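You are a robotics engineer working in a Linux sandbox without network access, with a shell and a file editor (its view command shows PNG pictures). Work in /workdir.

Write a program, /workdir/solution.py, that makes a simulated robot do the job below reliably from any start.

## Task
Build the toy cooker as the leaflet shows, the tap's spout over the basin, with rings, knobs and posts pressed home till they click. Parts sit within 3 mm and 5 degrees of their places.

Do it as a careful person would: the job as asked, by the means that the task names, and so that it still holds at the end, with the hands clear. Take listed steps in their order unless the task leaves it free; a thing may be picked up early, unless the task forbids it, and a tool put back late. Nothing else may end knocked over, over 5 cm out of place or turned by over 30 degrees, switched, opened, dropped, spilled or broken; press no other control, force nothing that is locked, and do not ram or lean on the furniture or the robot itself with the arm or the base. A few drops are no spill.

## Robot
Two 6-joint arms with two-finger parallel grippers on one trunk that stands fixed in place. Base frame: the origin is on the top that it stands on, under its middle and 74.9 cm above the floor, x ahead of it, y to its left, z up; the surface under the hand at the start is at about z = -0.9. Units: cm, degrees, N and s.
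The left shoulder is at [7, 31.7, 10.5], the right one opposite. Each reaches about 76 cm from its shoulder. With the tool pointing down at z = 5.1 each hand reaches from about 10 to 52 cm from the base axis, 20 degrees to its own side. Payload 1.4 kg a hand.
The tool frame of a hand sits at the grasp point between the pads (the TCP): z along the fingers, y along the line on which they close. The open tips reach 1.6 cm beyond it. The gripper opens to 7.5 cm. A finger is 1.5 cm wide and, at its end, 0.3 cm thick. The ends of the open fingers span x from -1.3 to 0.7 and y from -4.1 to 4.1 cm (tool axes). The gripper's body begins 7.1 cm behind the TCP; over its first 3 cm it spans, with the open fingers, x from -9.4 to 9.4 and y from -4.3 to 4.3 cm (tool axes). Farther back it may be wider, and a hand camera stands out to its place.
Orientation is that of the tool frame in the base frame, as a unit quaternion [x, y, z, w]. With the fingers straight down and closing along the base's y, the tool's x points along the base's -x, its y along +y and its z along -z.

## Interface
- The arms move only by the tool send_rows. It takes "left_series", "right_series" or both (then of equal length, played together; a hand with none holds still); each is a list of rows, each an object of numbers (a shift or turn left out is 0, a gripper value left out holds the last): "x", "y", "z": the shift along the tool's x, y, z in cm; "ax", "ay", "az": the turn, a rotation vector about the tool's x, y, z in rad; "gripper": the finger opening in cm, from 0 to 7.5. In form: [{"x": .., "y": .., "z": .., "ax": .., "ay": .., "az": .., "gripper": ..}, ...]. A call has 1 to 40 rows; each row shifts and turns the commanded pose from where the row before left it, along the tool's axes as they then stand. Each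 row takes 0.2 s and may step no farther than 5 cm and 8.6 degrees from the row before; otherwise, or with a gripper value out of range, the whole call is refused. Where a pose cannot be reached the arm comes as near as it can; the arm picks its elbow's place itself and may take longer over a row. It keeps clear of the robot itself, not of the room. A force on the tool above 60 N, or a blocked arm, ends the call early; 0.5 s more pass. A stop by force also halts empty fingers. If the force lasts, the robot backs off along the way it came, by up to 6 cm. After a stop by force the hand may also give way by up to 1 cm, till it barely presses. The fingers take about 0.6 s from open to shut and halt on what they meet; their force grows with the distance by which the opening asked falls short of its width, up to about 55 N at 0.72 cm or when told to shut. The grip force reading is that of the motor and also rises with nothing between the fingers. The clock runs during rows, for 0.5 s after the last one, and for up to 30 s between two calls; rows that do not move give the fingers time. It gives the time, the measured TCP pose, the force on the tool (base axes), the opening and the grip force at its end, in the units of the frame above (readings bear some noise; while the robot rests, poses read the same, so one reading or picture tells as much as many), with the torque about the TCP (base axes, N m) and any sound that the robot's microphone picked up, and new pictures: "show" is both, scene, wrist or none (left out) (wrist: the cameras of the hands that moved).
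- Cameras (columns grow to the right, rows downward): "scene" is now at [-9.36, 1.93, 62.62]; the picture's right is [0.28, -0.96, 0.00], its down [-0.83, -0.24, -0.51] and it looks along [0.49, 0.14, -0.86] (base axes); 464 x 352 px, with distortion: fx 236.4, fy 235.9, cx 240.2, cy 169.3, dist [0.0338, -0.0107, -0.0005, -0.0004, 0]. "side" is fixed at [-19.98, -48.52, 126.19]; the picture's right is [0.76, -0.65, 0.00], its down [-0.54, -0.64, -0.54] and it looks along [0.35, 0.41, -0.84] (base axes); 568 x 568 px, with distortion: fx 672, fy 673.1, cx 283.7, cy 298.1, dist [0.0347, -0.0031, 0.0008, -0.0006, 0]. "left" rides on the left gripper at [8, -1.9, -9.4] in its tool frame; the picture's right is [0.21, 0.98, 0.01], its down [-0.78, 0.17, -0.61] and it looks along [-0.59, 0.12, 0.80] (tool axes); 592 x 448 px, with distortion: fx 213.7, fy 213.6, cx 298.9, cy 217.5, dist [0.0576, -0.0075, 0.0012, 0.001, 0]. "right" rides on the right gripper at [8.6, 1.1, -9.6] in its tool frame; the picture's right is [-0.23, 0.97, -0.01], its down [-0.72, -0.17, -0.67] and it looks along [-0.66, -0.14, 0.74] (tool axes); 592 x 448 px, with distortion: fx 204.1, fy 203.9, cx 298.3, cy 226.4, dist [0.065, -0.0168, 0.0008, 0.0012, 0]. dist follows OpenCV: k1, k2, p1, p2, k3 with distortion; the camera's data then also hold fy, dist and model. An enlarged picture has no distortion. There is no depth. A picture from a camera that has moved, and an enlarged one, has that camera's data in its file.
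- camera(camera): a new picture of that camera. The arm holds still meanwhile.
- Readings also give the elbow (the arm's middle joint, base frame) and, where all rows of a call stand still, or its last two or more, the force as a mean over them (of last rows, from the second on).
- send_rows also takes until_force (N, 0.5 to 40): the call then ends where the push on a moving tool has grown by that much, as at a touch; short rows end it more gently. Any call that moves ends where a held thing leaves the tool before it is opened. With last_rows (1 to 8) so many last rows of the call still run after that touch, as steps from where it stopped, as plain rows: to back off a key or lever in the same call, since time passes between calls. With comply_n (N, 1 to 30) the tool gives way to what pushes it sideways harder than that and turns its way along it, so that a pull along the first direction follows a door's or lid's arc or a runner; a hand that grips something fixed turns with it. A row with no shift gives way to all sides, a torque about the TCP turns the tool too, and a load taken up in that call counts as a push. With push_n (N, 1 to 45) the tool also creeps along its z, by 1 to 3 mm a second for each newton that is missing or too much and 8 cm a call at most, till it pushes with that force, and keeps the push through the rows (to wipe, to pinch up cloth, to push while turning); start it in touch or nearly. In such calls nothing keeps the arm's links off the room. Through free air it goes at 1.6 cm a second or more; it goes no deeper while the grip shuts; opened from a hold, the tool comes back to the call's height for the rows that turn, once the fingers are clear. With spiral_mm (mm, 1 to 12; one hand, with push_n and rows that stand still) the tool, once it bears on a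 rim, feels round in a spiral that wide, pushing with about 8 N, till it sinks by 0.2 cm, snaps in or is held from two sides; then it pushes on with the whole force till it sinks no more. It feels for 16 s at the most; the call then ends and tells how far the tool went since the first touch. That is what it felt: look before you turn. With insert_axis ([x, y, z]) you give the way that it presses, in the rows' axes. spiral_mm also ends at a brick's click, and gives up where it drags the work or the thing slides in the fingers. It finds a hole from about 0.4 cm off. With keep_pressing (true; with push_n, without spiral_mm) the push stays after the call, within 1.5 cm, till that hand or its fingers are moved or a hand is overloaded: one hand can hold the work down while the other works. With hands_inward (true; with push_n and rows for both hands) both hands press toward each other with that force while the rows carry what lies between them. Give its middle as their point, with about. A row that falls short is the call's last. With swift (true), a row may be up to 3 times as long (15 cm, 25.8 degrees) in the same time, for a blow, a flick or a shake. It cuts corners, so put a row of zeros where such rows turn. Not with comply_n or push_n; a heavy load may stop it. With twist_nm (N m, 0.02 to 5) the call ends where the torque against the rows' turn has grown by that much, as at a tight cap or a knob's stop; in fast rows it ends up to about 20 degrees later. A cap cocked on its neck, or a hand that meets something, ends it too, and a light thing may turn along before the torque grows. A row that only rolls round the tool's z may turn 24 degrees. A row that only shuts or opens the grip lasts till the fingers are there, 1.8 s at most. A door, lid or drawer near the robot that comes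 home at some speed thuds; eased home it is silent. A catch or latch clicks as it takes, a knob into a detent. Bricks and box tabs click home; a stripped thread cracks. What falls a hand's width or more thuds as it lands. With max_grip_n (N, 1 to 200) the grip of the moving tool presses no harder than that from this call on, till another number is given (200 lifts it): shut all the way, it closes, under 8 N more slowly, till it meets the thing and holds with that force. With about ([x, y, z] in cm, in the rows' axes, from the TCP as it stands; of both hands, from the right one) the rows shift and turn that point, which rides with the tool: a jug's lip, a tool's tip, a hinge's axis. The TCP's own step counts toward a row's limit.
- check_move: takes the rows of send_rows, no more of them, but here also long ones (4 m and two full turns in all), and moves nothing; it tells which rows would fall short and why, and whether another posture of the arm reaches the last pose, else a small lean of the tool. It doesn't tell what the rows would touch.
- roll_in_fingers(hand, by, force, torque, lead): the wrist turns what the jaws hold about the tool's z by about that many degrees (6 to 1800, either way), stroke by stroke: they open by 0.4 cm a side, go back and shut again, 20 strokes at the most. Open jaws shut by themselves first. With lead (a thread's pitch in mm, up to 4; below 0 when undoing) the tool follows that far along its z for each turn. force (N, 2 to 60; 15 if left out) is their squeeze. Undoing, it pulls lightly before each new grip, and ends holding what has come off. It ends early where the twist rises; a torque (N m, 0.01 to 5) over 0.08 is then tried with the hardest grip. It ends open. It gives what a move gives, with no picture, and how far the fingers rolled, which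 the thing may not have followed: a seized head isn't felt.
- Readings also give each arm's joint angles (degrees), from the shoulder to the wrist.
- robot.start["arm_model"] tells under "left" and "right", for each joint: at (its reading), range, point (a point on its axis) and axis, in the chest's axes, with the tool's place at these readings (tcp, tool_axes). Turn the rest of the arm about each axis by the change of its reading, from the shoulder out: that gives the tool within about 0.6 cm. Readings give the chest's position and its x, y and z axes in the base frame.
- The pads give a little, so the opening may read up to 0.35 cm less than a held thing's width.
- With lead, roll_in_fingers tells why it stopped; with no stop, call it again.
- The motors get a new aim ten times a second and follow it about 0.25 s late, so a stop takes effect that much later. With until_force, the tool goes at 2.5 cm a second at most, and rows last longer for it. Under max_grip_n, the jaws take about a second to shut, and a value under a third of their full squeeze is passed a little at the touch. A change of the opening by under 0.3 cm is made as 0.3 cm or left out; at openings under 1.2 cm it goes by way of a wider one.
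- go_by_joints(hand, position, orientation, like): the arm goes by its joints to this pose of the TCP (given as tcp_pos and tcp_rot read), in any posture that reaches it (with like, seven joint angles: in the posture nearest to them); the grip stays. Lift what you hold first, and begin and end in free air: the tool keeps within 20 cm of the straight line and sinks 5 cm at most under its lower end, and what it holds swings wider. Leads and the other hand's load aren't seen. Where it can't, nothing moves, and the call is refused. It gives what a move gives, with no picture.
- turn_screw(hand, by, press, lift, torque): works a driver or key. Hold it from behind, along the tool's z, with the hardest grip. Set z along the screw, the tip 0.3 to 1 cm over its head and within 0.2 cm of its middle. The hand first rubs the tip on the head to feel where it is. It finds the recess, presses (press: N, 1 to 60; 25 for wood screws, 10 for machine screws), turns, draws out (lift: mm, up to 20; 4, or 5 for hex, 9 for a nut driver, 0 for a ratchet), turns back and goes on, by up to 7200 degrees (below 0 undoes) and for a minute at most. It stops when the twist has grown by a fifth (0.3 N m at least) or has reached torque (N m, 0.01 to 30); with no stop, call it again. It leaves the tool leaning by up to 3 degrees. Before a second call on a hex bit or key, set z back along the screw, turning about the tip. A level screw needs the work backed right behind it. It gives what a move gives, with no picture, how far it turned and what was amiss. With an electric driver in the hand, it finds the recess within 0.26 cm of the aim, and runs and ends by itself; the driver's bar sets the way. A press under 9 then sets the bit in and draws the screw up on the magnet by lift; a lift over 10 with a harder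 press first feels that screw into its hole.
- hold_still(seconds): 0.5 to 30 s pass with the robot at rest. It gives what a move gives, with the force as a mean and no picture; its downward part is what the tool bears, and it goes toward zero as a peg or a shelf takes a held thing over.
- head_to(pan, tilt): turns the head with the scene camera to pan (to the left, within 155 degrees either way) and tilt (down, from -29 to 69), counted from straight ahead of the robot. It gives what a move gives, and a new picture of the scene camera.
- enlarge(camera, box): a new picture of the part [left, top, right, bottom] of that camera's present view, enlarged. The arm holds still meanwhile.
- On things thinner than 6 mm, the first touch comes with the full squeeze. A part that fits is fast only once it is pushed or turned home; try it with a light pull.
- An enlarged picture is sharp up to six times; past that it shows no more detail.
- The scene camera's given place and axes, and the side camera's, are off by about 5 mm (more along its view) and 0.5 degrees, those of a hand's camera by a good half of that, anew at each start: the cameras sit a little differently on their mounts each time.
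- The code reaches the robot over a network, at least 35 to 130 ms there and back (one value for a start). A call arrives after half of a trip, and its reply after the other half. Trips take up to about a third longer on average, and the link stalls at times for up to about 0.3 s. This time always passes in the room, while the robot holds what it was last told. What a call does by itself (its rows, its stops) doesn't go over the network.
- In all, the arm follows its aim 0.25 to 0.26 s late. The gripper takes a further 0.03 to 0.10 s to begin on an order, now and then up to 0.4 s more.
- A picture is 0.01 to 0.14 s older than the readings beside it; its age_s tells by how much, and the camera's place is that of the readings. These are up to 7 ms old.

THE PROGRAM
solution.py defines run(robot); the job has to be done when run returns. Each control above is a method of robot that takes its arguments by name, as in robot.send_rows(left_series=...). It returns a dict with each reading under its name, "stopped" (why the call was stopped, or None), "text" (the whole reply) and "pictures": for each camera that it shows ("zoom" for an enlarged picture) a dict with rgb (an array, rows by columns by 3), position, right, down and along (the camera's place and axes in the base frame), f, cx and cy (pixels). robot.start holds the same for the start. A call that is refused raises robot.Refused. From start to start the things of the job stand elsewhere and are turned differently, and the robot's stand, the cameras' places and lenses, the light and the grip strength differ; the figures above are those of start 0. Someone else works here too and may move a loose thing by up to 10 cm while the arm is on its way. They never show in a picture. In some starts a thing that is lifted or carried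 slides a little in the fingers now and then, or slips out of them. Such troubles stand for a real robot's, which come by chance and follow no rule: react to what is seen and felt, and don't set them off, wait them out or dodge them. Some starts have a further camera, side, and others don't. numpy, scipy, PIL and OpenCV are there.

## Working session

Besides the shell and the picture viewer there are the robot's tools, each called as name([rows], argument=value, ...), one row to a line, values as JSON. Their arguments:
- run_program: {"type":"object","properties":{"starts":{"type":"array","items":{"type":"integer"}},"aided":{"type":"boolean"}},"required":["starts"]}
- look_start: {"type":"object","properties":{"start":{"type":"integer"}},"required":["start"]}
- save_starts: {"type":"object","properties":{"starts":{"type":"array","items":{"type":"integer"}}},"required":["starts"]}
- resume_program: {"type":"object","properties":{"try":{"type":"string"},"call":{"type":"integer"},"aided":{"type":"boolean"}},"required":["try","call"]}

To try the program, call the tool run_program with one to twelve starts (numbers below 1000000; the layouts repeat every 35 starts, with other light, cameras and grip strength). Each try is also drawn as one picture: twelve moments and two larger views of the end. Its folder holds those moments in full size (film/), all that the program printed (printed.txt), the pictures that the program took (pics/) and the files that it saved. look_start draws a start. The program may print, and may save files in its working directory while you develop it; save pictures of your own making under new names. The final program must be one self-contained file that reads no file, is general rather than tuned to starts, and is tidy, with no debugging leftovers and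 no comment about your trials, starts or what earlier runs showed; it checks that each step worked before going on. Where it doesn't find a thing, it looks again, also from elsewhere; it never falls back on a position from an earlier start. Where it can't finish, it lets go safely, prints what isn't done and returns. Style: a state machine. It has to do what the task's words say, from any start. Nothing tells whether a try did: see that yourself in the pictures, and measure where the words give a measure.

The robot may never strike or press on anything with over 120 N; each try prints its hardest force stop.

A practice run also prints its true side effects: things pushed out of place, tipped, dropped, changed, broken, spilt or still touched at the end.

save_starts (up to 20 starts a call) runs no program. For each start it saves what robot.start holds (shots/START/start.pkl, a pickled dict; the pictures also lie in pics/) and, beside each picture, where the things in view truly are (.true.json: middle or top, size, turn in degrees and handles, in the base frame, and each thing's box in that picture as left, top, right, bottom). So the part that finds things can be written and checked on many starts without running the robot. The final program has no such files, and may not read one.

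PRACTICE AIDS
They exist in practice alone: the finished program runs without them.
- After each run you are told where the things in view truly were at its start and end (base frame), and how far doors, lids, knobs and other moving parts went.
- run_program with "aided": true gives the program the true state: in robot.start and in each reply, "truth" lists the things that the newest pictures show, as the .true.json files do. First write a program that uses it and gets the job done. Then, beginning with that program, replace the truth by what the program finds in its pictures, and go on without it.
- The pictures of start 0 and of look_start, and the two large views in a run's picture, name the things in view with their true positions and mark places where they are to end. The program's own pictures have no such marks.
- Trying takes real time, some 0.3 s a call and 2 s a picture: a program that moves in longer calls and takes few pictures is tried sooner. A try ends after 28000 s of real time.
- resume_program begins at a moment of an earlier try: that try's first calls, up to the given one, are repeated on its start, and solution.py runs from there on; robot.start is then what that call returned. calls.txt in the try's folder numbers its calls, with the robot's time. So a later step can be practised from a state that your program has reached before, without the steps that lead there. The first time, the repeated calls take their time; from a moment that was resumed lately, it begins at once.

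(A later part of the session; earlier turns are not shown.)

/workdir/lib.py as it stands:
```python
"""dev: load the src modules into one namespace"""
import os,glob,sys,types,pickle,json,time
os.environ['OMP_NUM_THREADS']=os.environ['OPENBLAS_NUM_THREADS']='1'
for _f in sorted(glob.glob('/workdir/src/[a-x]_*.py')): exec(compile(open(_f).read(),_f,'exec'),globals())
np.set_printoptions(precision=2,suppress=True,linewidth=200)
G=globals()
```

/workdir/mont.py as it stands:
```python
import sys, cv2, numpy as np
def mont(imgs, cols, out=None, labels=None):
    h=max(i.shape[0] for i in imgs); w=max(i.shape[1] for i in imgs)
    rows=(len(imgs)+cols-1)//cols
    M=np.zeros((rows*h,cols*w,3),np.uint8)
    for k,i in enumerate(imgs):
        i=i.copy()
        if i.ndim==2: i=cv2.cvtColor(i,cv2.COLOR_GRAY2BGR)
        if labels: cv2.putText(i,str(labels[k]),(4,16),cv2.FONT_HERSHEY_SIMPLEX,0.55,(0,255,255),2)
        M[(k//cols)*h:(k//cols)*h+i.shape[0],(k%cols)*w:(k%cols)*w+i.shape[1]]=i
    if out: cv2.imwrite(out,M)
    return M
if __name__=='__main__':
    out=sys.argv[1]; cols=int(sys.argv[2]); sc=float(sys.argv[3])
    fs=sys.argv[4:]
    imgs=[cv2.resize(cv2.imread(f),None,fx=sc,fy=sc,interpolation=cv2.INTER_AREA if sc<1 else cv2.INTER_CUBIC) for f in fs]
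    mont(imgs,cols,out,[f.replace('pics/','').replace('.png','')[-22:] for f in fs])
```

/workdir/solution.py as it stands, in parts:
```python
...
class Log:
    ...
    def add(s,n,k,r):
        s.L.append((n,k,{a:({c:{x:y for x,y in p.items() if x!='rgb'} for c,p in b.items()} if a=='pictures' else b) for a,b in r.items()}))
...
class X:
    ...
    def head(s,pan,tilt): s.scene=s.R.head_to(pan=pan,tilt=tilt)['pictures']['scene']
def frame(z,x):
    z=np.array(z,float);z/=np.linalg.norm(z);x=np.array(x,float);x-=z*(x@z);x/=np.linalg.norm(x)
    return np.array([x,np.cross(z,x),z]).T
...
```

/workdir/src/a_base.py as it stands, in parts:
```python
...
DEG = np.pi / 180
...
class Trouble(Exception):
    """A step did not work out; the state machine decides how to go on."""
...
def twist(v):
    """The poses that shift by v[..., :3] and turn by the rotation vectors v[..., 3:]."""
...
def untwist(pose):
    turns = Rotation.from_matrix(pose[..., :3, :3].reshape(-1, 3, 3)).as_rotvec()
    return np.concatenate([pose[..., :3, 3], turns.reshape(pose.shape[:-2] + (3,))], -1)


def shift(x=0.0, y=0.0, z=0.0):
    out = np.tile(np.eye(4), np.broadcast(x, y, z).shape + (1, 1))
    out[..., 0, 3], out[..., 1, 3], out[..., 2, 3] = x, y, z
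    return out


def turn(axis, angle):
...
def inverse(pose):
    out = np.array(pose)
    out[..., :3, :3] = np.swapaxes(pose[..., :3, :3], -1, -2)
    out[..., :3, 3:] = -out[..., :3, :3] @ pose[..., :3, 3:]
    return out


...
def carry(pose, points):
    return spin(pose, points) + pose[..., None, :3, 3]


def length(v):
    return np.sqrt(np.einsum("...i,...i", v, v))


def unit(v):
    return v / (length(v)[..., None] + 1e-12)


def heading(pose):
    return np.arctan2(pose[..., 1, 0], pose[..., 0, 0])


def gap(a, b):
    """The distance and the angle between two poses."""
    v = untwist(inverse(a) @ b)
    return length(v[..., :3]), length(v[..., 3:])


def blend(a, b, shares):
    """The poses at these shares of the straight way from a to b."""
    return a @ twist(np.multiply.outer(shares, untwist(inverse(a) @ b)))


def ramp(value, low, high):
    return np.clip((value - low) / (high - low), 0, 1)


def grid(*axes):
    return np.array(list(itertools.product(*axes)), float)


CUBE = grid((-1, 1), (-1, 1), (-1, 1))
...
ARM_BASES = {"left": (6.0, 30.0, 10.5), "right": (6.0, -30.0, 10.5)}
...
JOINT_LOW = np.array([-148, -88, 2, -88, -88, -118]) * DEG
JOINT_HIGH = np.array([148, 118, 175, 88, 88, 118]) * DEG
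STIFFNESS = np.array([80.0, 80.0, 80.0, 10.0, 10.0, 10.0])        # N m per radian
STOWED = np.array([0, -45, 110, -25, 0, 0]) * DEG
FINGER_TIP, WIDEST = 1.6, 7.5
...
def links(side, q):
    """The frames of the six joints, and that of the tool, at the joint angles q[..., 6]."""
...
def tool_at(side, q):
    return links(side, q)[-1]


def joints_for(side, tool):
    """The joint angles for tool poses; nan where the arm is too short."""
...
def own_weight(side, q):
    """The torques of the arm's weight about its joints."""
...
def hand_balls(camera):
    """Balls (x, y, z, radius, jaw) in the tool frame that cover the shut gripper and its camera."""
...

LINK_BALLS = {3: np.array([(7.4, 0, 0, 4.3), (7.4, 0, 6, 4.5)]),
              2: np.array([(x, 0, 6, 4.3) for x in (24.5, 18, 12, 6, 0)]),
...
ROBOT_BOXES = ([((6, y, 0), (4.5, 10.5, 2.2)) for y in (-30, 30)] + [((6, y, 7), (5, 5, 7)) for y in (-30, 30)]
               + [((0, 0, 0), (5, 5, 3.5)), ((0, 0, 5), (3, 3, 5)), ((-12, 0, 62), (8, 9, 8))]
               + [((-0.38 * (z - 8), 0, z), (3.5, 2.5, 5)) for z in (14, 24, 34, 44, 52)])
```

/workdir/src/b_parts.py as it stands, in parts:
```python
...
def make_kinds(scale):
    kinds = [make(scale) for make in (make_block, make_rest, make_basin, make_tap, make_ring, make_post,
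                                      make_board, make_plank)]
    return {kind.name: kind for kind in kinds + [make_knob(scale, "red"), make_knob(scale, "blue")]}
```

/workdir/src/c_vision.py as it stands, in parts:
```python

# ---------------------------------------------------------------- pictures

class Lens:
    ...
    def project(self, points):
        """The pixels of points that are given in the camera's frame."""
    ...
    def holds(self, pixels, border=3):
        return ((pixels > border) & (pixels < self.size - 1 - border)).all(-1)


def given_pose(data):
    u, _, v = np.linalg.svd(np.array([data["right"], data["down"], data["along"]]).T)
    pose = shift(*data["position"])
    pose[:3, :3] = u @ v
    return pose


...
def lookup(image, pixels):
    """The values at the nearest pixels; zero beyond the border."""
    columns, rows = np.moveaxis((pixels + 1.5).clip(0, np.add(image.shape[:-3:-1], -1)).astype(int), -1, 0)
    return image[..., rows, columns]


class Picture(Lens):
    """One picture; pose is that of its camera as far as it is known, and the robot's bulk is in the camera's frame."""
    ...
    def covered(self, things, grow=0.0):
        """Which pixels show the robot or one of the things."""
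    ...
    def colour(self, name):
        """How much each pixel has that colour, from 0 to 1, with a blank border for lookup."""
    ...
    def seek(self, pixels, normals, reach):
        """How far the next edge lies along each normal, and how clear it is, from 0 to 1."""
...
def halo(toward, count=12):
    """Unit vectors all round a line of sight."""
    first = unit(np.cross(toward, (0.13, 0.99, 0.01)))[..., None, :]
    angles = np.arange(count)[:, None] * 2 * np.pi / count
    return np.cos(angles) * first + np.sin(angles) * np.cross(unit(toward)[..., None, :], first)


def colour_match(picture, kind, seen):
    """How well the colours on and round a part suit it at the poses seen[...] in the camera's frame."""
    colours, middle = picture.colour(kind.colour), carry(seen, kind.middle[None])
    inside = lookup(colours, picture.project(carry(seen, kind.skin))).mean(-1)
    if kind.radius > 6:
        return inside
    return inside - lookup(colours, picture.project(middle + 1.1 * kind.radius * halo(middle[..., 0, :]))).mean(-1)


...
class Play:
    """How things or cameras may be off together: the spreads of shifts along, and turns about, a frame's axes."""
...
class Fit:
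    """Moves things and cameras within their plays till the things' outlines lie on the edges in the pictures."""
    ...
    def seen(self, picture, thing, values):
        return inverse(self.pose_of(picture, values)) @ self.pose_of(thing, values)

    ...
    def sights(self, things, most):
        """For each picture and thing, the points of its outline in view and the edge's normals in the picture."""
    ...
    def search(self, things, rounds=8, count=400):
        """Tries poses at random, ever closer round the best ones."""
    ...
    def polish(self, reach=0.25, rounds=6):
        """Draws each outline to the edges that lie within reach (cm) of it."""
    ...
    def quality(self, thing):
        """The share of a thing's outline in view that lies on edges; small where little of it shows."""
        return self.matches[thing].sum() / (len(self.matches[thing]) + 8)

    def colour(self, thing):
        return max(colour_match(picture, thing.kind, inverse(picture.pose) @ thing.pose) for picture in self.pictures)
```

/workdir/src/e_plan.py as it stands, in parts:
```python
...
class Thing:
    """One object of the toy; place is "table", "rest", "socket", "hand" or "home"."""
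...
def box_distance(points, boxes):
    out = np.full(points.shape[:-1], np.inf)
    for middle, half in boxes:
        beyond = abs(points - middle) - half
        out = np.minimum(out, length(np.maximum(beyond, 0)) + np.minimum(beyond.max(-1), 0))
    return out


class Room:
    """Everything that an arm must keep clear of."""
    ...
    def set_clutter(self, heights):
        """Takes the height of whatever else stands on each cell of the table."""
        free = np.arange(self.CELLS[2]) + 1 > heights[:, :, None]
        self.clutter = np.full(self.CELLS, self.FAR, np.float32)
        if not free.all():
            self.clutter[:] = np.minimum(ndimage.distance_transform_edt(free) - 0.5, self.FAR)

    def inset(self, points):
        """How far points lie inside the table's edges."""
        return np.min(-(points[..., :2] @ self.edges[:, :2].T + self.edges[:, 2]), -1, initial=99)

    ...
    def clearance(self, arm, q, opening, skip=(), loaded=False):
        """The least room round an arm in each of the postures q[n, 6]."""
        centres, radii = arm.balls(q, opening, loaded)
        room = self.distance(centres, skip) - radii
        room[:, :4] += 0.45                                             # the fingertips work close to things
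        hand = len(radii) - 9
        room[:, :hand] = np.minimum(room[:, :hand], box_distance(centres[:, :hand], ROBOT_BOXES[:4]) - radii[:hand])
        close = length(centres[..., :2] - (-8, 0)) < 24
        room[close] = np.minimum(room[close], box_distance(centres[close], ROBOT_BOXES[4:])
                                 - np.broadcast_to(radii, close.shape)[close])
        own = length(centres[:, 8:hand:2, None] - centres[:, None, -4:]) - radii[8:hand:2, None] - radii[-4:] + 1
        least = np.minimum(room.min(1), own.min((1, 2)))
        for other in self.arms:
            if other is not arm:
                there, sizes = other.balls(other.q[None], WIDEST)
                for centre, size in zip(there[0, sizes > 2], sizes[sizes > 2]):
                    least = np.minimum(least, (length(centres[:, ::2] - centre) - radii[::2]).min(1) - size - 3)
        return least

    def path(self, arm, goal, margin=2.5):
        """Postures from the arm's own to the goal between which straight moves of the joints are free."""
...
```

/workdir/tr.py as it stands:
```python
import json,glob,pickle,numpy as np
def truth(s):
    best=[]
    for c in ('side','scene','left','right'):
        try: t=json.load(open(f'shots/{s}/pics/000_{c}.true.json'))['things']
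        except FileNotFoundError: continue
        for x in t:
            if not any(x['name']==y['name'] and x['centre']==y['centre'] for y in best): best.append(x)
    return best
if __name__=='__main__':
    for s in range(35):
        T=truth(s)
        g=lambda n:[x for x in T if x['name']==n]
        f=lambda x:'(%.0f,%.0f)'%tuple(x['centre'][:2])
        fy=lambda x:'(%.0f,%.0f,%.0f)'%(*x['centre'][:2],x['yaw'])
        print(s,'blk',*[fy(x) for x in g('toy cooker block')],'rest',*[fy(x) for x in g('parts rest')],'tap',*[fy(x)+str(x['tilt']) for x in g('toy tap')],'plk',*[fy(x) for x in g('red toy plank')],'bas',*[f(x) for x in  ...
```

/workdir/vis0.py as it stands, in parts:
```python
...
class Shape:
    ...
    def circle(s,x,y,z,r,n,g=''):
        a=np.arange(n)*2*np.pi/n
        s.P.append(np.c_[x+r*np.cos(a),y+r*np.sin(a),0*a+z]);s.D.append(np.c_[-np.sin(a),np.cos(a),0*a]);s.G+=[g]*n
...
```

```bash
cd /workdir && cat > src/d_arm.py <<'E'


# ---------------------------------------------------------------- the head and the arms

class Camera:
    """What the head and the hands share; both tell the true pose of their camera from the one that is given."""

    def __init__(self, robot, room, name):
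        self.robot, self.room, self.name = robot, room, name
        self.lens = Lens(robot.start["pictures"][name])
        self.mount_error = np.zeros(6)

    def develop(self, data):
        pose = self.true_pose(given_pose(data))
        view = inverse(pose)
        hulls = [carry(view, np.add(middle, half * CUBE)) for middle, half in ROBOT_BOXES[:6]]
        balls = [np.c_[carry(view, MAST_BALLS[:, :3]), MAST_BALLS[:, 3]]]
        for arm in self.room.arms:
            centres, radii = arm.balls(arm.q[None], arm.opening)
            balls.append(np.c_[carry(view, centres[0]), radii + 0.3][-7 if arm is self else 0:])
            hulls += [carry(inverse(self.mount) if arm is self else view @ arm.tool, hull)
                      for hull in hand_hulls(arm.opening)]
        return Picture(data, pose, hulls, np.vstack(balls))

    def look(self):
        return self.develop(self.robot.camera(camera=self.name)["pictures"][self.name])

    def zoom(self, points, margin):
        """An enlarged picture of these points with a margin (cm) round them."""
        there = carry(inverse(self.pose), points)
        there = there[there[:, 2] > min(2, there[:, 2].max() - 1)]
        pixels = self.lens.project(there[:, None] + margin * halo(there)).reshape(-1, 2).clip(0, self.lens.size)
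        size = np.clip(np.ptp(pixels, axis=0), self.lens.size[0] / 7, self.lens.size)
        low = np.clip((pixels.min(0) + pixels.max(0) - size) / 2, 0, self.lens.size - size)
        reply = self.robot.enlarge(camera=self.name, box=[int(v) for v in (*low, *(low + size))])
        return self.develop(reply["pictures"]["zoom"])


class Head(Camera):
    def __init__(self, robot, room):
        super().__init__(robot, room, "scene")
        self.given = given_pose(robot.start["pictures"]["scene"])

    @property
    def pose(self):
        return self.true_pose(self.given)

    def true_pose(self, given):
        return given @ twist(self.mount_error)

    def turn_to(self, pan, tilt):
        data = self.robot.head_to(pan=float(pan), tilt=float(tilt))["pictures"]["scene"]
        self.given = given_pose(data)
        return self.develop(data)

    def zoom(self, points, margin):
        if not self.lens.holds(self.lens.project(carry(inverse(self.pose), points)), 25).all():
            x, y, z = points.mean(0) - self.pose[:3, 3]
            self.turn_to(np.clip(np.arctan2(y, x + 5) / DEG, -110, 110), min(np.arctan2(-z, np.hypot(x, y)) / DEG, 68))
        return super().zoom(points, margin)


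class Arm(Camera):
    """An arm with its hand and camera. Joint angles are the true ones unless they are called read."""

    def __init__(self, robot, room, side):
        super().__init__(robot, room, side)
        self.side, self.load, self.grip = side, None, None
        self.offsets, self.sag = np.zeros(6), SAG
        self.read(robot.start)
        self.command = tool_at(side, self.read_q)       # where the robot has the commanded pose
        self.aim, self.lead = self.read_q, np.zeros(6)  # the reading wanted, and by how much the command leads it
        self.given_mount = inverse(self.command) @ given_pose(robot.start["pictures"][side])
        self.hand = hand_balls(self.given_mount[:3, 3])

    # -- where it is

    def read(self, reply):
        pose = shift(*reply[self.side + "_tcp_pos"])
        pose[:3, :3] = Rotation.from_quat(reply[self.side + "_tcp_rot"]).as_matrix()
        self.read_q, self.opening, self.reply = joints_for(self.side, pose), reply[self.side + "_grip_width"], reply

    def as_true(self, read_q):
        return read_q + self.offsets + self.sag * own_weight(self.side, read_q)

    def as_read(self, q):
        guess = 2 * q - self.as_true(q)
        return guess + q - self.as_true(guess)

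    @property
    def q(self):
        return self.as_true(self.read_q)

    @property
    def tool(self):
        return tool_at(self.side, self.q)

    @property
    def target(self):
        return tool_at(self.side, self.as_true(self.aim))

    @property
    def mount(self):
        return self.given_mount @ twist(self.mount_error)

    @property
    def pose(self):
        return self.tool @ self.mount

    def true_pose(self, given):
        return tool_at(self.side, self.as_true(joints_for(self.side, given @ inverse(self.given_mount)))) @ self.mount

    def limits(self, margin=0.0):
        return JOINT_LOW + self.offsets + margin, JOINT_HIGH + self.offsets - margin

    def open_hand(self, opening):
        """The centres of the hand's balls in the tool frame, for one or many openings."""
        return self.hand[:, :3] + np.multiply.outer(np.multiply.outer(opening / 2, self.hand[:, 4]), (0, 1, 0))

    def balls(self, q, opening, loaded=False):
        """Centres and radii of balls that cover the hand, what it holds, and the links, in postures q[n, 6]."""
        frames = links(self.side, q)
        groups = [(frames[-1], self.open_hand(opening), self.hand[:, 3])]
        if loaded and self.load:
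            groups.append((frames[-1] @ self.grip, self.load.kind.balls[:, :3], self.load.kind.balls[:, 3]))
        groups += [(frames[link], balls[:, :3], balls[:, 3]) for link, balls in LINK_BALLS.items()]
        return (np.concatenate([carry(frame, centres) for frame, centres, _ in groups], 1),
                np.concatenate([radii for _, _, radii in groups]))

    def fits(self, kind):
        """Which grasps keep all of the hand but its pads clear of the part."""
        room = box_distance(carry(kind.grasps, self.open_hand(kind.widths + 1.6)), kind.boxes) - self.hand[:, 3]
        return (room > np.where(self.hand[:, 4] == 0, 0.6, 0.1)).all(1)

    # -- moving it

    def send(self, read_qs):
        """Takes the commanded pose through these postures, one a row."""
        poses = np.concatenate([[self.command], tool_at(self.side, np.clip(read_qs, JOINT_LOW, JOINT_HIGH))])
        rows = [dict(zip(("x", "y", "z", "ax", "ay", "az"), map(float, step)))
                for step in untwist(inverse(poses[:-1]) @ poses[1:])]
        self.read(self.robot.send_rows(**{self.side + "_series": rows}))
        self.command = poses[-1]
        if self.reply["stopped"]:
            distances, angles = gap(poses, tool_at(self.side, self.read_q))
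            self.command = poses[(distances + 20 * angles).argmin()]
            self.aim, self.lead = joints_for(self.side, self.command), np.zeros(6)
            raise Trouble(f"the {self.side} arm was stopped: {self.reply['stopped']}")

    def follow(self, read_qs, lead, pace):
        """Moves the aim along a line of postures, easing in and out, by at most that pace (cm a row)."""
        if not np.isfinite(read_qs).all():
            raise Trouble(f"out of the {self.side} arm's reach")
        line = np.vstack([joints_for(self.side, self.command), read_qs + np.linspace(self.lead, lead, len(read_qs) + 1)[1:]])
        poses = tool_at(self.side, line)
        distances, angles = gap(poses[:-1], poses[1:])
        way = np.r_[0, np.cumsum(np.max([distances, 34 * angles, 28 * abs(np.diff(line, axis=0)).max(1)], 0) + 1e-6)]
        calls = int(way[-1] / pace / 26) + 1
        count = int(way[-1] / pace / calls) + 4
        speeds = np.minimum(np.minimum(np.arange(count), np.arange(count)[::-1]) + 1, 4)
        for call in range(calls):
            along = way[-1] * (call + np.cumsum(speeds) / speeds.sum()) / calls
            self.send(np.transpose([np.interp(along, way, joint) for joint in line.T]))
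        self.aim, self.lead = read_qs[-1], lead

    def swing(self, q):
        """Goes straight by the joints."""
        self.follow(np.linspace(self.aim, self.as_read(q), 60)[1:], np.zeros(6), 2.6 if self.load else 4.0)

    def travel(self, q, margin=2.5):
        """Goes to a posture by a way that keeps clear of everything."""
        for via in self.room.path(self, q, margin):
            self.swing(via)

    def slide(self, tool, pace=1.0):
        """Takes the tool straight to a pose."""
        self.follow(self.as_read(joints_for(self.side, blend(self.target, tool, np.linspace(0, 1, 13)[1:]))), self.lead, pace)

    def lean(self, lead, pace=1.0):
        """Changes by how much the command leads the aim."""
        self.follow(np.tile(self.aim, (12, 1)), lead, pace)

    def settle(self, within=0.05, tries=3):
        """Makes up for what the soft joints lag behind."""
        for _ in range(tries):
            distance, angle = gap(self.tool, self.target)
            if distance + 5 * angle > within:
                self.lean(np.clip(self.lead + self.aim - self.read_q, -5 * DEG, 5 * DEG))

    def set_jaws(self, opening, force=200):
        self.read(self.robot.send_rows(**{self.side + "_series": [{"gripper": float(np.clip(opening, 0, WIDEST))}]},
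                                       max_grip_n=force))

    def resync(self):
        """Makes sure, in free air, that the robot has the commanded pose where this program thinks it is."""
        try:
            self.read(self.robot.go_by_joints(
                hand=self.side, position=self.command[:3, 3].tolist(), like=list(self.reply[self.side + "_joint angles"]),
                orientation=Rotation.from_matrix(self.command[:3, :3]).as_quat().tolist()))
        except self.robot.Refused:
            pass

    def rise(self, height):
        """Lifts the fingertips straight up to a height; the hand tips in the fingers' plane where the wrist needs it."""
        tip, way, tilt = self.target @ shift(z=FINGER_TIP), [], 0.0
        low, high = self.limits(1.5 * DEG)
        for z in np.arange(0.5, height - tip[2, 3], 0.5):
            tilts = tilt + np.array([0, 1, -1, 2, -2, 3, -3, 5, -5, 8, -8]) * DEG
            q = joints_for(self.side, shift(z=z) @ tip @ turn(Y, tilts) @ shift(z=-FINGER_TIP))
            beyond = np.nan_to_num(abs(q - np.clip(q, low, high)).max(1), nan=9) + ramp(np.nan_to_num(q[:, 2]), 0.6, 0)
            if beyond.min() < 1:
                tilt = tilts[beyond.argmin()]
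                way.append(np.clip(q[beyond.argmin()], low, high))
        if way:
            self.follow(self.as_read(np.array(way)), self.lead, 1.5)
E
python3 - <<'E'
p='/workdir/src/a_base.py'; s=open(p).read()
s=s.replace("STOWED =","SAG = np.array([0.0, 0.08, 0.4, 0.2, 0.9, 0.0]) * DEG                # bending that the readings miss, per N m\nSTOWED =")
s=s.replace("LINK_BALLS = ",'''def hand_hulls(opening):
    """The corners of convex bodies in the tool frame that cover the fingers and their rail, with a little to spare."""
    finger = np.array([(1, -0.15, 1.9), (1, 0.5, 1.9), (-1.3, -0.15, 1.9), (-1.3, 0.5, 1.9), (1, -0.15, -7),
                       (1, 2.9, -7), (1, 2.9, -4.5), (-9.6, -0.15, -7), (-9.6, 2.9, -7), (-9.6, -0.15, -5.5)])
    return [(finger + (0, opening / 2, 0)) * (1, jaw, 1) for jaw in (-1, 1)] + [(-4.3, 0, -8) + CUBE * (5.3, 4.7, 2)]


LINK_BALLS = ''')
s+="MAST_BALLS = np.array([(-0.38 * (z - 8), 0, z, 2.6) for z in range(8, 50, 2)])\n"
open(p,'w').write(s)
p='/workdir/src/c_vision.py'; s=open(p).read()
s=s.replace('''def colour_match(picture, kind, seen):
    """How well the colours on and round a part suit it at the poses seen[...] in the camera's frame."""
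    colours, middle = picture.colour(kind.colour), carry(seen, kind.middle[None])
''','''def colour_match(picture, kind, seen, colours=None):
    """How well the colours on and round a part suit it at the poses seen[...] in the camera's frame."""
    colours, middle = picture.colour(kind.colour) if colours is None else colours, carry(seen, kind.middle[None])
''')
open(p,'w').write(s)
p='/workdir/src/e_plan.py'; s=open(p).read()
s=s.replace("""        least = np.minimum(room.min(1), own.min((1, 2)))
""","""        wrist = centres[:, hand, :2] - ARM_BASES[arm.side][:2]         # must stay ahead of the first joint's axis
        ahead = wrist[:, 0] * np.cos(q[:, 0]) + wrist[:, 1] * np.sin(q[:, 0])
        least = np.min([room.min(1), own.min((1, 2)), 4 * (ahead - 6)], 0)
""")
open(p,'w').write(s)
E
cat > src/f_survey.py <<'E'


# ---------------------------------------------------------------- finding things

def rest_places(kinds):
    """The parts that start in the rest, with their poses in its frame."""
    d, scale = REST, kinds["rest"].scale
    return [(kinds[name], shift(*np.multiply((x, y, d["floor"]), scale))) for name, x, y in (
        ("board", 0, d["board_y"]), ("post", -d["post_x"], d["post_y"]), ("post", d["post_x"], d["post_y"]))]


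def sliding(things, reach, degrees, height=0.1):
    """The play of things that stand on the table as one."""
    upright = things[0].kind.round and abs(things[0].pose[2, 2]) > 0.9
    return Play(things, shift(*things[0].middle), (reach, reach, height), (0, 0, 0 if upright else degrees))


def leaning(thing, degrees=3.0):
    """The play of a part that stands loosely in a slot."""
    return Play([thing], thing.pose @ shift(z=0.8), (0.15, 0.08, 0.03),
                (degrees, degrees, 2) if thing.kind.name == "post" else (degrees, 0.1, 0.3))


class Finder:
    """Looks for things on the table: first by their colours, then by their outlines."""

    def __init__(self, room):
        self.room = room

    def cells(self, step, round_about=(25, 0), reach=95):
        points = grid(*[np.arange(-reach, reach + 0.01, step)] * 2, [self.room.table]) + (*round_about[:2], 0)
        return points[(self.room.inset(points) > 1) & (length(points[:, :2] - round_about[:2]) <= reach)]

    def top_view(self, pictures, maps, height=0.0):
        """The highest value that the pictures' maps have at that height over each cell of the room's grid."""
        cells = np.insert(np.indices(Room.CELLS[:2], float).reshape(2, -1).T, 2, self.room.table + height, 1) + Room.CORNER
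        return np.max([lookup(image, picture.pixels(cells)) for picture, image in zip(pictures, maps)],
                      0).reshape(Room.CELLS[:2])

    def map_table(self, pictures):
        top = ndimage.binary_opening(self.top_view(pictures, [p.colour("table") for p in pictures]) > 0.6, iterations=1)
        labels, count = ndimage.label(top)
        sizes = np.bincount(labels[top], minlength=count + 1)
        if sizes.max() < 1000:
            raise Trouble("the table is not to be seen")
        cells = np.argwhere(sizes[labels] > 120) + Room.CORNER[:2]
        corners = cv2.boxPoints(cv2.minAreaRect(cells.astype(np.float32)))
        self.room.edges = ConvexHull(corners).equations - (0, 0, 1)

    def map_clutter(self, pictures):
        """Takes whatever is neither table nor known for an obstacle, as high as the pictures allow it to be."""
        strange = [np.pad(cv2.morphologyEx(((p.colour("table")[1:-1, 1:-1] < 0.2) & ~p.covered(self.room.things, 0.9))
                                           .astype(np.uint8), cv2.MORPH_OPEN, np.ones((5, 5))), 1) for p in pictures]
        inside = self.room.inset(np.moveaxis(np.indices(Room.CELLS[:2]), 0, -1) + Room.CORNER[:2]) > 2.5
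        standing = ndimage.binary_opening(inside & (self.top_view(pictures, strange) > 0))
        tallest = 2 * ndimage.maximum_filter(ndimage.distance_transform_edt(standing), 15)
        heights = np.zeros(Room.CELLS[:2])
        for height in range(int(tallest.max())):
            standing &= (self.top_view(pictures, strange, height) > 0) & (height < tallest)
            heights += standing
        self.room.set_clutter(heights)

    def candidates(self, members, lies, pictures, cells, count):
        """The poses on these cells at which a group of (kind, pose) has the right colours, the best first."""
        kind, found = members[0][0], []
        stands = [turn(Z, yaw * DEG) @ lie for lie in lies
                  for yaw in ([0] if kind.round and abs(lie[2, 2]) > 0.9 else range(0, 360, 12))]
        for picture in pictures:
            known = np.pad(picture.covered(self.room.things), 1)
            maps = [np.where(known, np.float32(0.2), picture.colour(part.colour)) for part, _ in members]
            for stand in stands:
                probes = cells[:, None] + carry(stand @ members[-1][1], members[-1][0].skin[:3])
                poses = shift(*cells[lookup(maps[-1], picture.pixels(probes)).mean(1) > 0.25].T) @ stand
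                scores = np.mean([colour_match(picture, part, inverse(picture.pose) @ poses @ place, image)
                                  for (part, place), image in zip(members, maps)], 0)
                found += [(scores[i], poses[i]) for i in np.argsort(-scores)[:300 // len(stands) + 10] if scores[i] > 0.15]
        chosen = []
        for _, pose in sorted(found, key=lambda pair: -pair[0]):
            if len(chosen) < count:
                distances, angles = gap(np.reshape(chosen, (-1, 4, 4)) @ shift(*kind.middle), pose @ shift(*kind.middle))
                if not ((distances < 0.25 * kind.radius + 1.5) & (angles < 30 * DEG)).any():
                    chosen.append(pose)
        return chosen

    def recognise(self, members, lies, picture, near, reach):
        """The merit of the best fit of a group within reach of a point, and the things that it consists of."""
        kind, best = members[0][0], (0, [])
        count = 12 if kind.name == "tap" else 1 + 2 * len(lies)
        for pose in self.candidates(members, lies, [picture], self.cells(0.7 + kind.radius / 30, near, reach), count):
            things = [Thing(part, pose @ place, "rest" if i else "table") for i, (part, place) in enumerate(members)]
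            fit = Fit([picture], things, [sliding(things, 0.4 + kind.radius / 25, 8)] + [leaning(t) for t in things[1:]],
                      self.room.things)
            fit.search(things, 5, 200 * len(things)).polish()
            merit = np.mean([fit.quality(thing) * ramp(fit.colour(thing), 0.05, 0.4) for thing in things])
            best = max(best, (merit, things), key=lambda pair: pair[0])
        return best

    def find(self, members, lies, views, camera, enough=0.5):
        """Takes closer looks at the likely places in the views till a group is recognised; None if it is not."""
        kind, tried, best = members[0][0], [], (0.7 * enough, None)
        for pose in self.candidates(members, lies, views, self.cells(0.8 + kind.radius / 18), 60):
            middle = Thing(kind, pose).middle
            if len(tried) < 4 and best[0] < enough and all(length(middle - other) > 4 for other in tried):
                tried.append(middle)
                picture = camera.zoom(np.vstack([carry(pose @ place, part.corners) for part, place in members]), 3)
                best = max(best, self.recognise(members, lies, picture, middle, 3), key=lambda pair: pair[0])
        return best[1]

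    def find_sized(self, make, views, camera):
        """Finds a thing whose size is not known yet; gives the thing, the picture and the fit's quality."""
        kind, best, pictures = make(1.0), (None, None, 0), []
        for pose in self.candidates([(kind, np.eye(4))], kind.lies, views, self.cells(2), 4):
            thing = Thing(kind, pose)
            if not pictures or length(thing.middle - pictures[-1][1]) > 5:
                if best[2] > 0.5:
                    break
                pictures.append((camera.zoom(carry(pose, kind.corners), 5), thing.middle))
            picture, eye = pictures[-1][0], pictures[-1][0].pose[:3, 3]
            sight = shift(*thing.middle)
            sight[:3, :3] = np.transpose([*halo(eye - thing.middle, 4)[:2], unit(eye - thing.middle)])
            fit = Fit([picture], [thing], [Play([thing], sight, (0, 0, 4.5), 0), sliding([thing], kind.radius / 10, 8, 0)])
            if fit.search([thing], 9, 600).polish(0.5).quality(thing) > best[2]:
                foot = (thing.pose @ inverse(kind.lies[0]))[:3, 3]
                sized = make((eye[2] - self.room.table) / (eye[2] - foot[2]))
                pose = shift(*eye + sized.scale * (foot - eye)) @ turn(Z, heading(thing.pose)) @ sized.lies[0]
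                best = Thing(sized, pose), picture, fit.quality(thing)
        return best
E
cat > dev.py <<'E'


# ================================================================ DEV ONLY
import pickle, time, os, sys, traceback
np.set_printoptions(precision=2,suppress=True,linewidth=200)
_LOG=[]; _T0=[0]
def note(*a):
    with open('notes.txt','a') as f: print('[%d %.0f]'%(len(_LOG)-1,time.process_time()-_T0[0]),*a,file=f)
class Recorder:
    def __init__(s,robot):
        s._r=robot; s.start=robot.start; s.Refused=robot.Refused; _T0[0]=time.process_time(); s._add('start',{},robot.start)
    def _add(s,n,k,r):
        for c,p in r.get('pictures',{}).items(): p['call']=len(_LOG)
        e=(n,k,{a:({c:{x:y for x,y in p.items() if x!='rgb'} for c,p in b.items()} if a=='pictures' else b) for a,b in r.items()})
        _LOG.append(e)
        with open('log.pkl','ab') as f: pickle.dump(e,f)
    def __getattr__(s,n):
        def f(**k):
            try: r=getattr(s._r,n)(**k)
            except s.Refused as e: note('REFUSED',n,str(e)[:300]); raise
            s._add(n,k,r)
            if r.get('stopped'): note('STOPPED',r['stopped'])
            if r.get('sound'): note('SOUND',r['sound'])
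            return r
        return f
def true_things():
    out=[]
    for n,k,r in _LOG[::-1]:
        if r.get('truth'): return r['truth']
    return out
def overlay(fit,name,things=None):
    os.makedirs('ov',exist_ok=True)
    for j,p in enumerate(fit.pictures):
        im=p.rgb[:,:,::-1].copy(); k=2 if p.warp.any() else 1.3; im=cv2.resize(im,None,fx=k,fy=k,interpolation=cv2.INTER_CUBIC)
        for pic,t,pts,nr in fit.sights(things or fit.things,400):
            if pic is p:
                u=p.pixels(carry(t.pose,pts)); d,c=p.seek(u,nr,np.full(len(u),3.0))
                for a,dd,cc in zip(u,d,c): cv2.circle(im,tuple(np.round(((a+.5)*k-.5)*16).astype(int)),14,(0,255,0) if cc>.4 and abs(dd)<1.2 else (255,0,255),-1,cv2.LINE_AA,4)
        cv2.imwrite('ov/%s_%d.jpg'%(name,j),im,[1,88])
_pinit=Picture.__init__
def _pi(s,data,*a): _pinit(s,data,*a); s.call=data.get('call',-1)
Picture.__init__=_pi
E
cat > build.py <<'E'
"""build.py [dev] [extra files]: concatenates src into solution.py"""
import sys,glob
a=sys.argv[1:]; fs=sorted(glob.glob('/workdir/src/[a-z]_*.py'))
text=''.join(open(f).read() for f in fs)
if a and a[0]=='dev': text+=''.join(open(f).read() for f in ['/workdir/dev.py']+a[1:])
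else: text=''.join(l for l in text.splitlines(True) if not l.rstrip().endswith('#D'))
open('/workdir/solution.py','w').write(text); compile(text,'solution.py','exec'); print(len(text.splitlines()),'lines')
E
cat > tsurv0.py <<'E'
from lib import *
exec(open('/workdir/dev.py').read())
from tr import truth
class Fake:
    def __init__(s,n): s.start=pickle.load(open(f'/workdir/shots/{n}/start.pkl','rb'))
ims=[]
for s in map(int,sys.argv[1:]):
    R=Fake(s); room=Room(); room.table=-.4; room.arms=[Arm(R,room,h) for h in ARM_BASES]; head=Head(R,room); F=Finder(room)
    p=head.develop(R.start['pictures']['scene']); head.zoom=lambda *a:p
    t0=time.time(); F.map_table([p]); b,_,q=F.find_sized(make_block,[p],head); room.things.append(b); t1=time.time()
    l,_,ql=F.find_sized(make_leaflet,[p],head); room.things.append(l); K=make_kinds(b.kind.scale); t2=time.time()
    r=F.find([(K['rest'],np.eye(4))]+rest_places(K),K['rest'].lies,[p],head,0.3); t3=time.time()
    T=truth(s); g=lambda n:[x for x in T if x['name']==n][0]
    def e(t,n,L): x=g(n); return np.r_[t.pose[:2,3]-x['centre'][:2],(np.degrees(heading(t.pose))-x['yaw']+180)%360-180,t.kind.scale*L/x['size'][0]]
    print(s,'blk %.2f'%q,e(b,'toy cooker block',27),'leaf %.2f'%ql,e(l,'leaflet',42),'rest',r and e(r[0],'parts rest',25),'t %.1f %.1f %.1f'%(t1-t0,t2-t1,t3-t2))
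    room.things+=r or []
    im=p.rgb[:,:,::-1].copy(); c=p.covered(room.things); im[c]=im[c]//2+(60,0,60)
    cl=grid(np.arange(-40,95,.5),np.arange(-100,100,.5),[room.table]); cl=cl[abs(room.inset(cl))<.3]
    for u in p.pixels(cl): cv2.circle(im,tuple(u.astype(int)),1,(0,255,255),-1)
    C=lambda *n:(np.dstack([p.colour(k)[1:-1,1:-1] for k in n])*255).astype(np.uint8)
    ims+=[im,C('blue','table','red'),C('grey','teal','wood'),C('metal','metal','striped')]
from mont import mont
mont(ims[:16],4,'/workdir/v/m1.png')
E
python3 tsurv0.py 0 1 8 34 2 3 12 18 20 26 28 30
```

```text
Traceback (most recent call last):
  File "/workdir/tsurv0.py", line 15, in <module>
    print(s,'blk %.2f'%q,e(b,'toy cooker block',27),'leaf %.2f'%ql,e(l,'leaflet',42),'rest',r and e(r[0],'parts rest',25),'t %.1f %.1f %.1f'%(t1-t0,t2-t1,t3-t2))
                                                                   ~^^^^^^^^^^^^^^^^
  File "/workdir/tsurv0.py", line 14, in e
    def e(t,n,L): x=g(n); return np.r_[t.pose[:2,3]-x['centre'][:2],(np.degrees(heading(t.pose))-x['yaw']+180)%360-180,t.kind.scale*L/x['size'][0]]
                    ~^^^
  File "/workdir/tsurv0.py", line 13, in <lambda>
    T=truth(s); g=lambda n:[x for x in T if x['name']==n][0]
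                           ~~~~~~~~~~~~~~~~~~~~~~~~~~~~~~^^^
IndexError: list index out of range
```

```bash
cd /workdir && python3 -c "
from tr import *
print([(x['name'],x['centre'],x['yaw'],x['size']) for x in truth(0)]); print([s for s in range(35) if not any(x['name']=='leaflet' for x in truth(s))])"; sed -i "s/g=lambda n:\[x for x in T if x\['name'\]==n\]\[0\]/g=lambda n:([x for x in T if x['name']==n]+[dict(centre=[0,0,0],yaw=0,size=[42])])[0]/" tsurv0.py; python3 tsurv0.py 0 1 8 34 2 3 12 18 20 26 28 30
```

```text
[('toy cooker block', [41.7, 24.0, 2.8], 86.0, [25.9, 16.3, 7.4]), ('toy sink basin', [26.8, -19.2, 0.3], 91.0, [5.4, 5.4, 2.5]), ('toy tap', [21.1, 40.3, -0.1], 12.0, [1.7, 4.5, 6.1]), ('tiled back board', [42.4, 52.7, 4.7], 103.0, [21.2, 0.6, 10.0]), ('red toy plank', [50.1, -8.7, -0.1], 90.0, [25.9, 3.8, 1.5]), ('toy hob ring', [26.7, -9.4, -0.2], -127.0, [5.2, 5.2, 1.4]), ('toy hob ring', [27.1, -1.8, -0.2], 95.0, [5.2, 5.2, 1.4]), ('red toy knob', [23.4, 28.2, 0.1], -2.0, [2.7, 2.7, 1.9]), ('red toy knob', [27.0, 8.3, 0.1], 84.0, [2.7, 2.7, 1.9]), ('blue toy knob', [12.9, -22.3, 0.1], -171.0, [2.7, 2.7, 1.9]), ('grooved post', [36.2, 59.6, 6.5], 103.0, [2.3, 1.7, 13.7]), ('grooved post', [40.0, 43.7, 6.5], 103.0, [2.3, 1.7, 13.7]), ('parts rest', [40.1, 52.1, 0.2], -77.0, [24.0, 8.6, 2.1]), ('pencil case', [68.6, -28.1, 2.2], -87.0, [21.4, 6.5, 6.3])]
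[0, 7, 8]
0 blk 0.78 [-1.36 -0.31  0.23  0.98] leaf 0.51 [ 67.18 -23.32  88.84   1.01] rest [-1.6  -1.16 -0.1   0.98] t 0.7 0.3 1.2
1 blk 0.71 [ 0.57  0.43 -0.04  1.01] leaf 0.29 [ 15.4   -2.04 166.94   1.05] rest [ 46.18  -4.69 124.81   1.01] t 0.6 0.5 3.2
8 blk 0.80 [-0.09 -0.14 -0.38  1.  ] leaf 0.24 [74.81 20.07  8.55  0.98] rest [-31.24  12.61  32.86   1.  ] t 0.6 0.5 3.2
34 blk 0.72 [-0.08 -0.17  0.55  0.99] leaf 0.29 [  -8.      4.2  -179.07    0.95] rest [   1.02   43.43 -150.29    1.  ] t 0.6 0.5 3.0
2 blk 0.68 [-0.13 -0.36 -0.09  1.02] leaf 0.41 [  0.3   -0.52 145.5    0.99] rest [-30.87 -52.13  22.5    1.02] t 0.6 0.4 3.1
3 blk 0.77 [ 0.8  -0.17  0.15  1.01] leaf 0.28 [ 2.38 32.66 94.02  1.07] rest None t 0.6 0.5 3.1
12 blk 0.78 [-0.85  0.61  0.    1.  ] leaf 0.32 [ 10.2   44.04 178.77   1.04] rest [-1.31  0.44  0.59  1.  ] t 0.6 0.5 1.2
18 blk 0.80 [ 0.06  0.33 -0.36  1.02] leaf 0.35 [   1.25  -43.64 -169.75    0.94] rest [-0.06  0.62 -0.62  1.02] t 0.6 0.5 1.0
20 blk 0.83 [-1.19 -0.64 -0.78  0.98] leaf 0.28 [ 7.55 29.84 87.72  1.01] rest [-1.16 -1.18 -0.59  0.98] t 0.6 0.5 1.1
26 blk 0.73 [ 0.46 -0.24 -0.34  1.01] leaf 0.21 [  17.43  -36.83 -150.43    1.08] rest [ 0.35 -0.2  -0.4   1.01] t 0.6 0.5 1.3
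28 blk 0.79 [0.66 0.27 0.11 1.03] leaf 0.36 [ 15.69 -16.58  72.39   0.98] rest [0.31 0.95 0.44 1.02] t 0.5 0.5 2.3
30 blk 0.67 [-1.46 -0.14  0.88  0.99] leaf 0.30 [   4.2    -5.88 -176.45    0.93] rest [   7.94   35.49 -109.82    0.99] t 0.6 0.5 3.3
```

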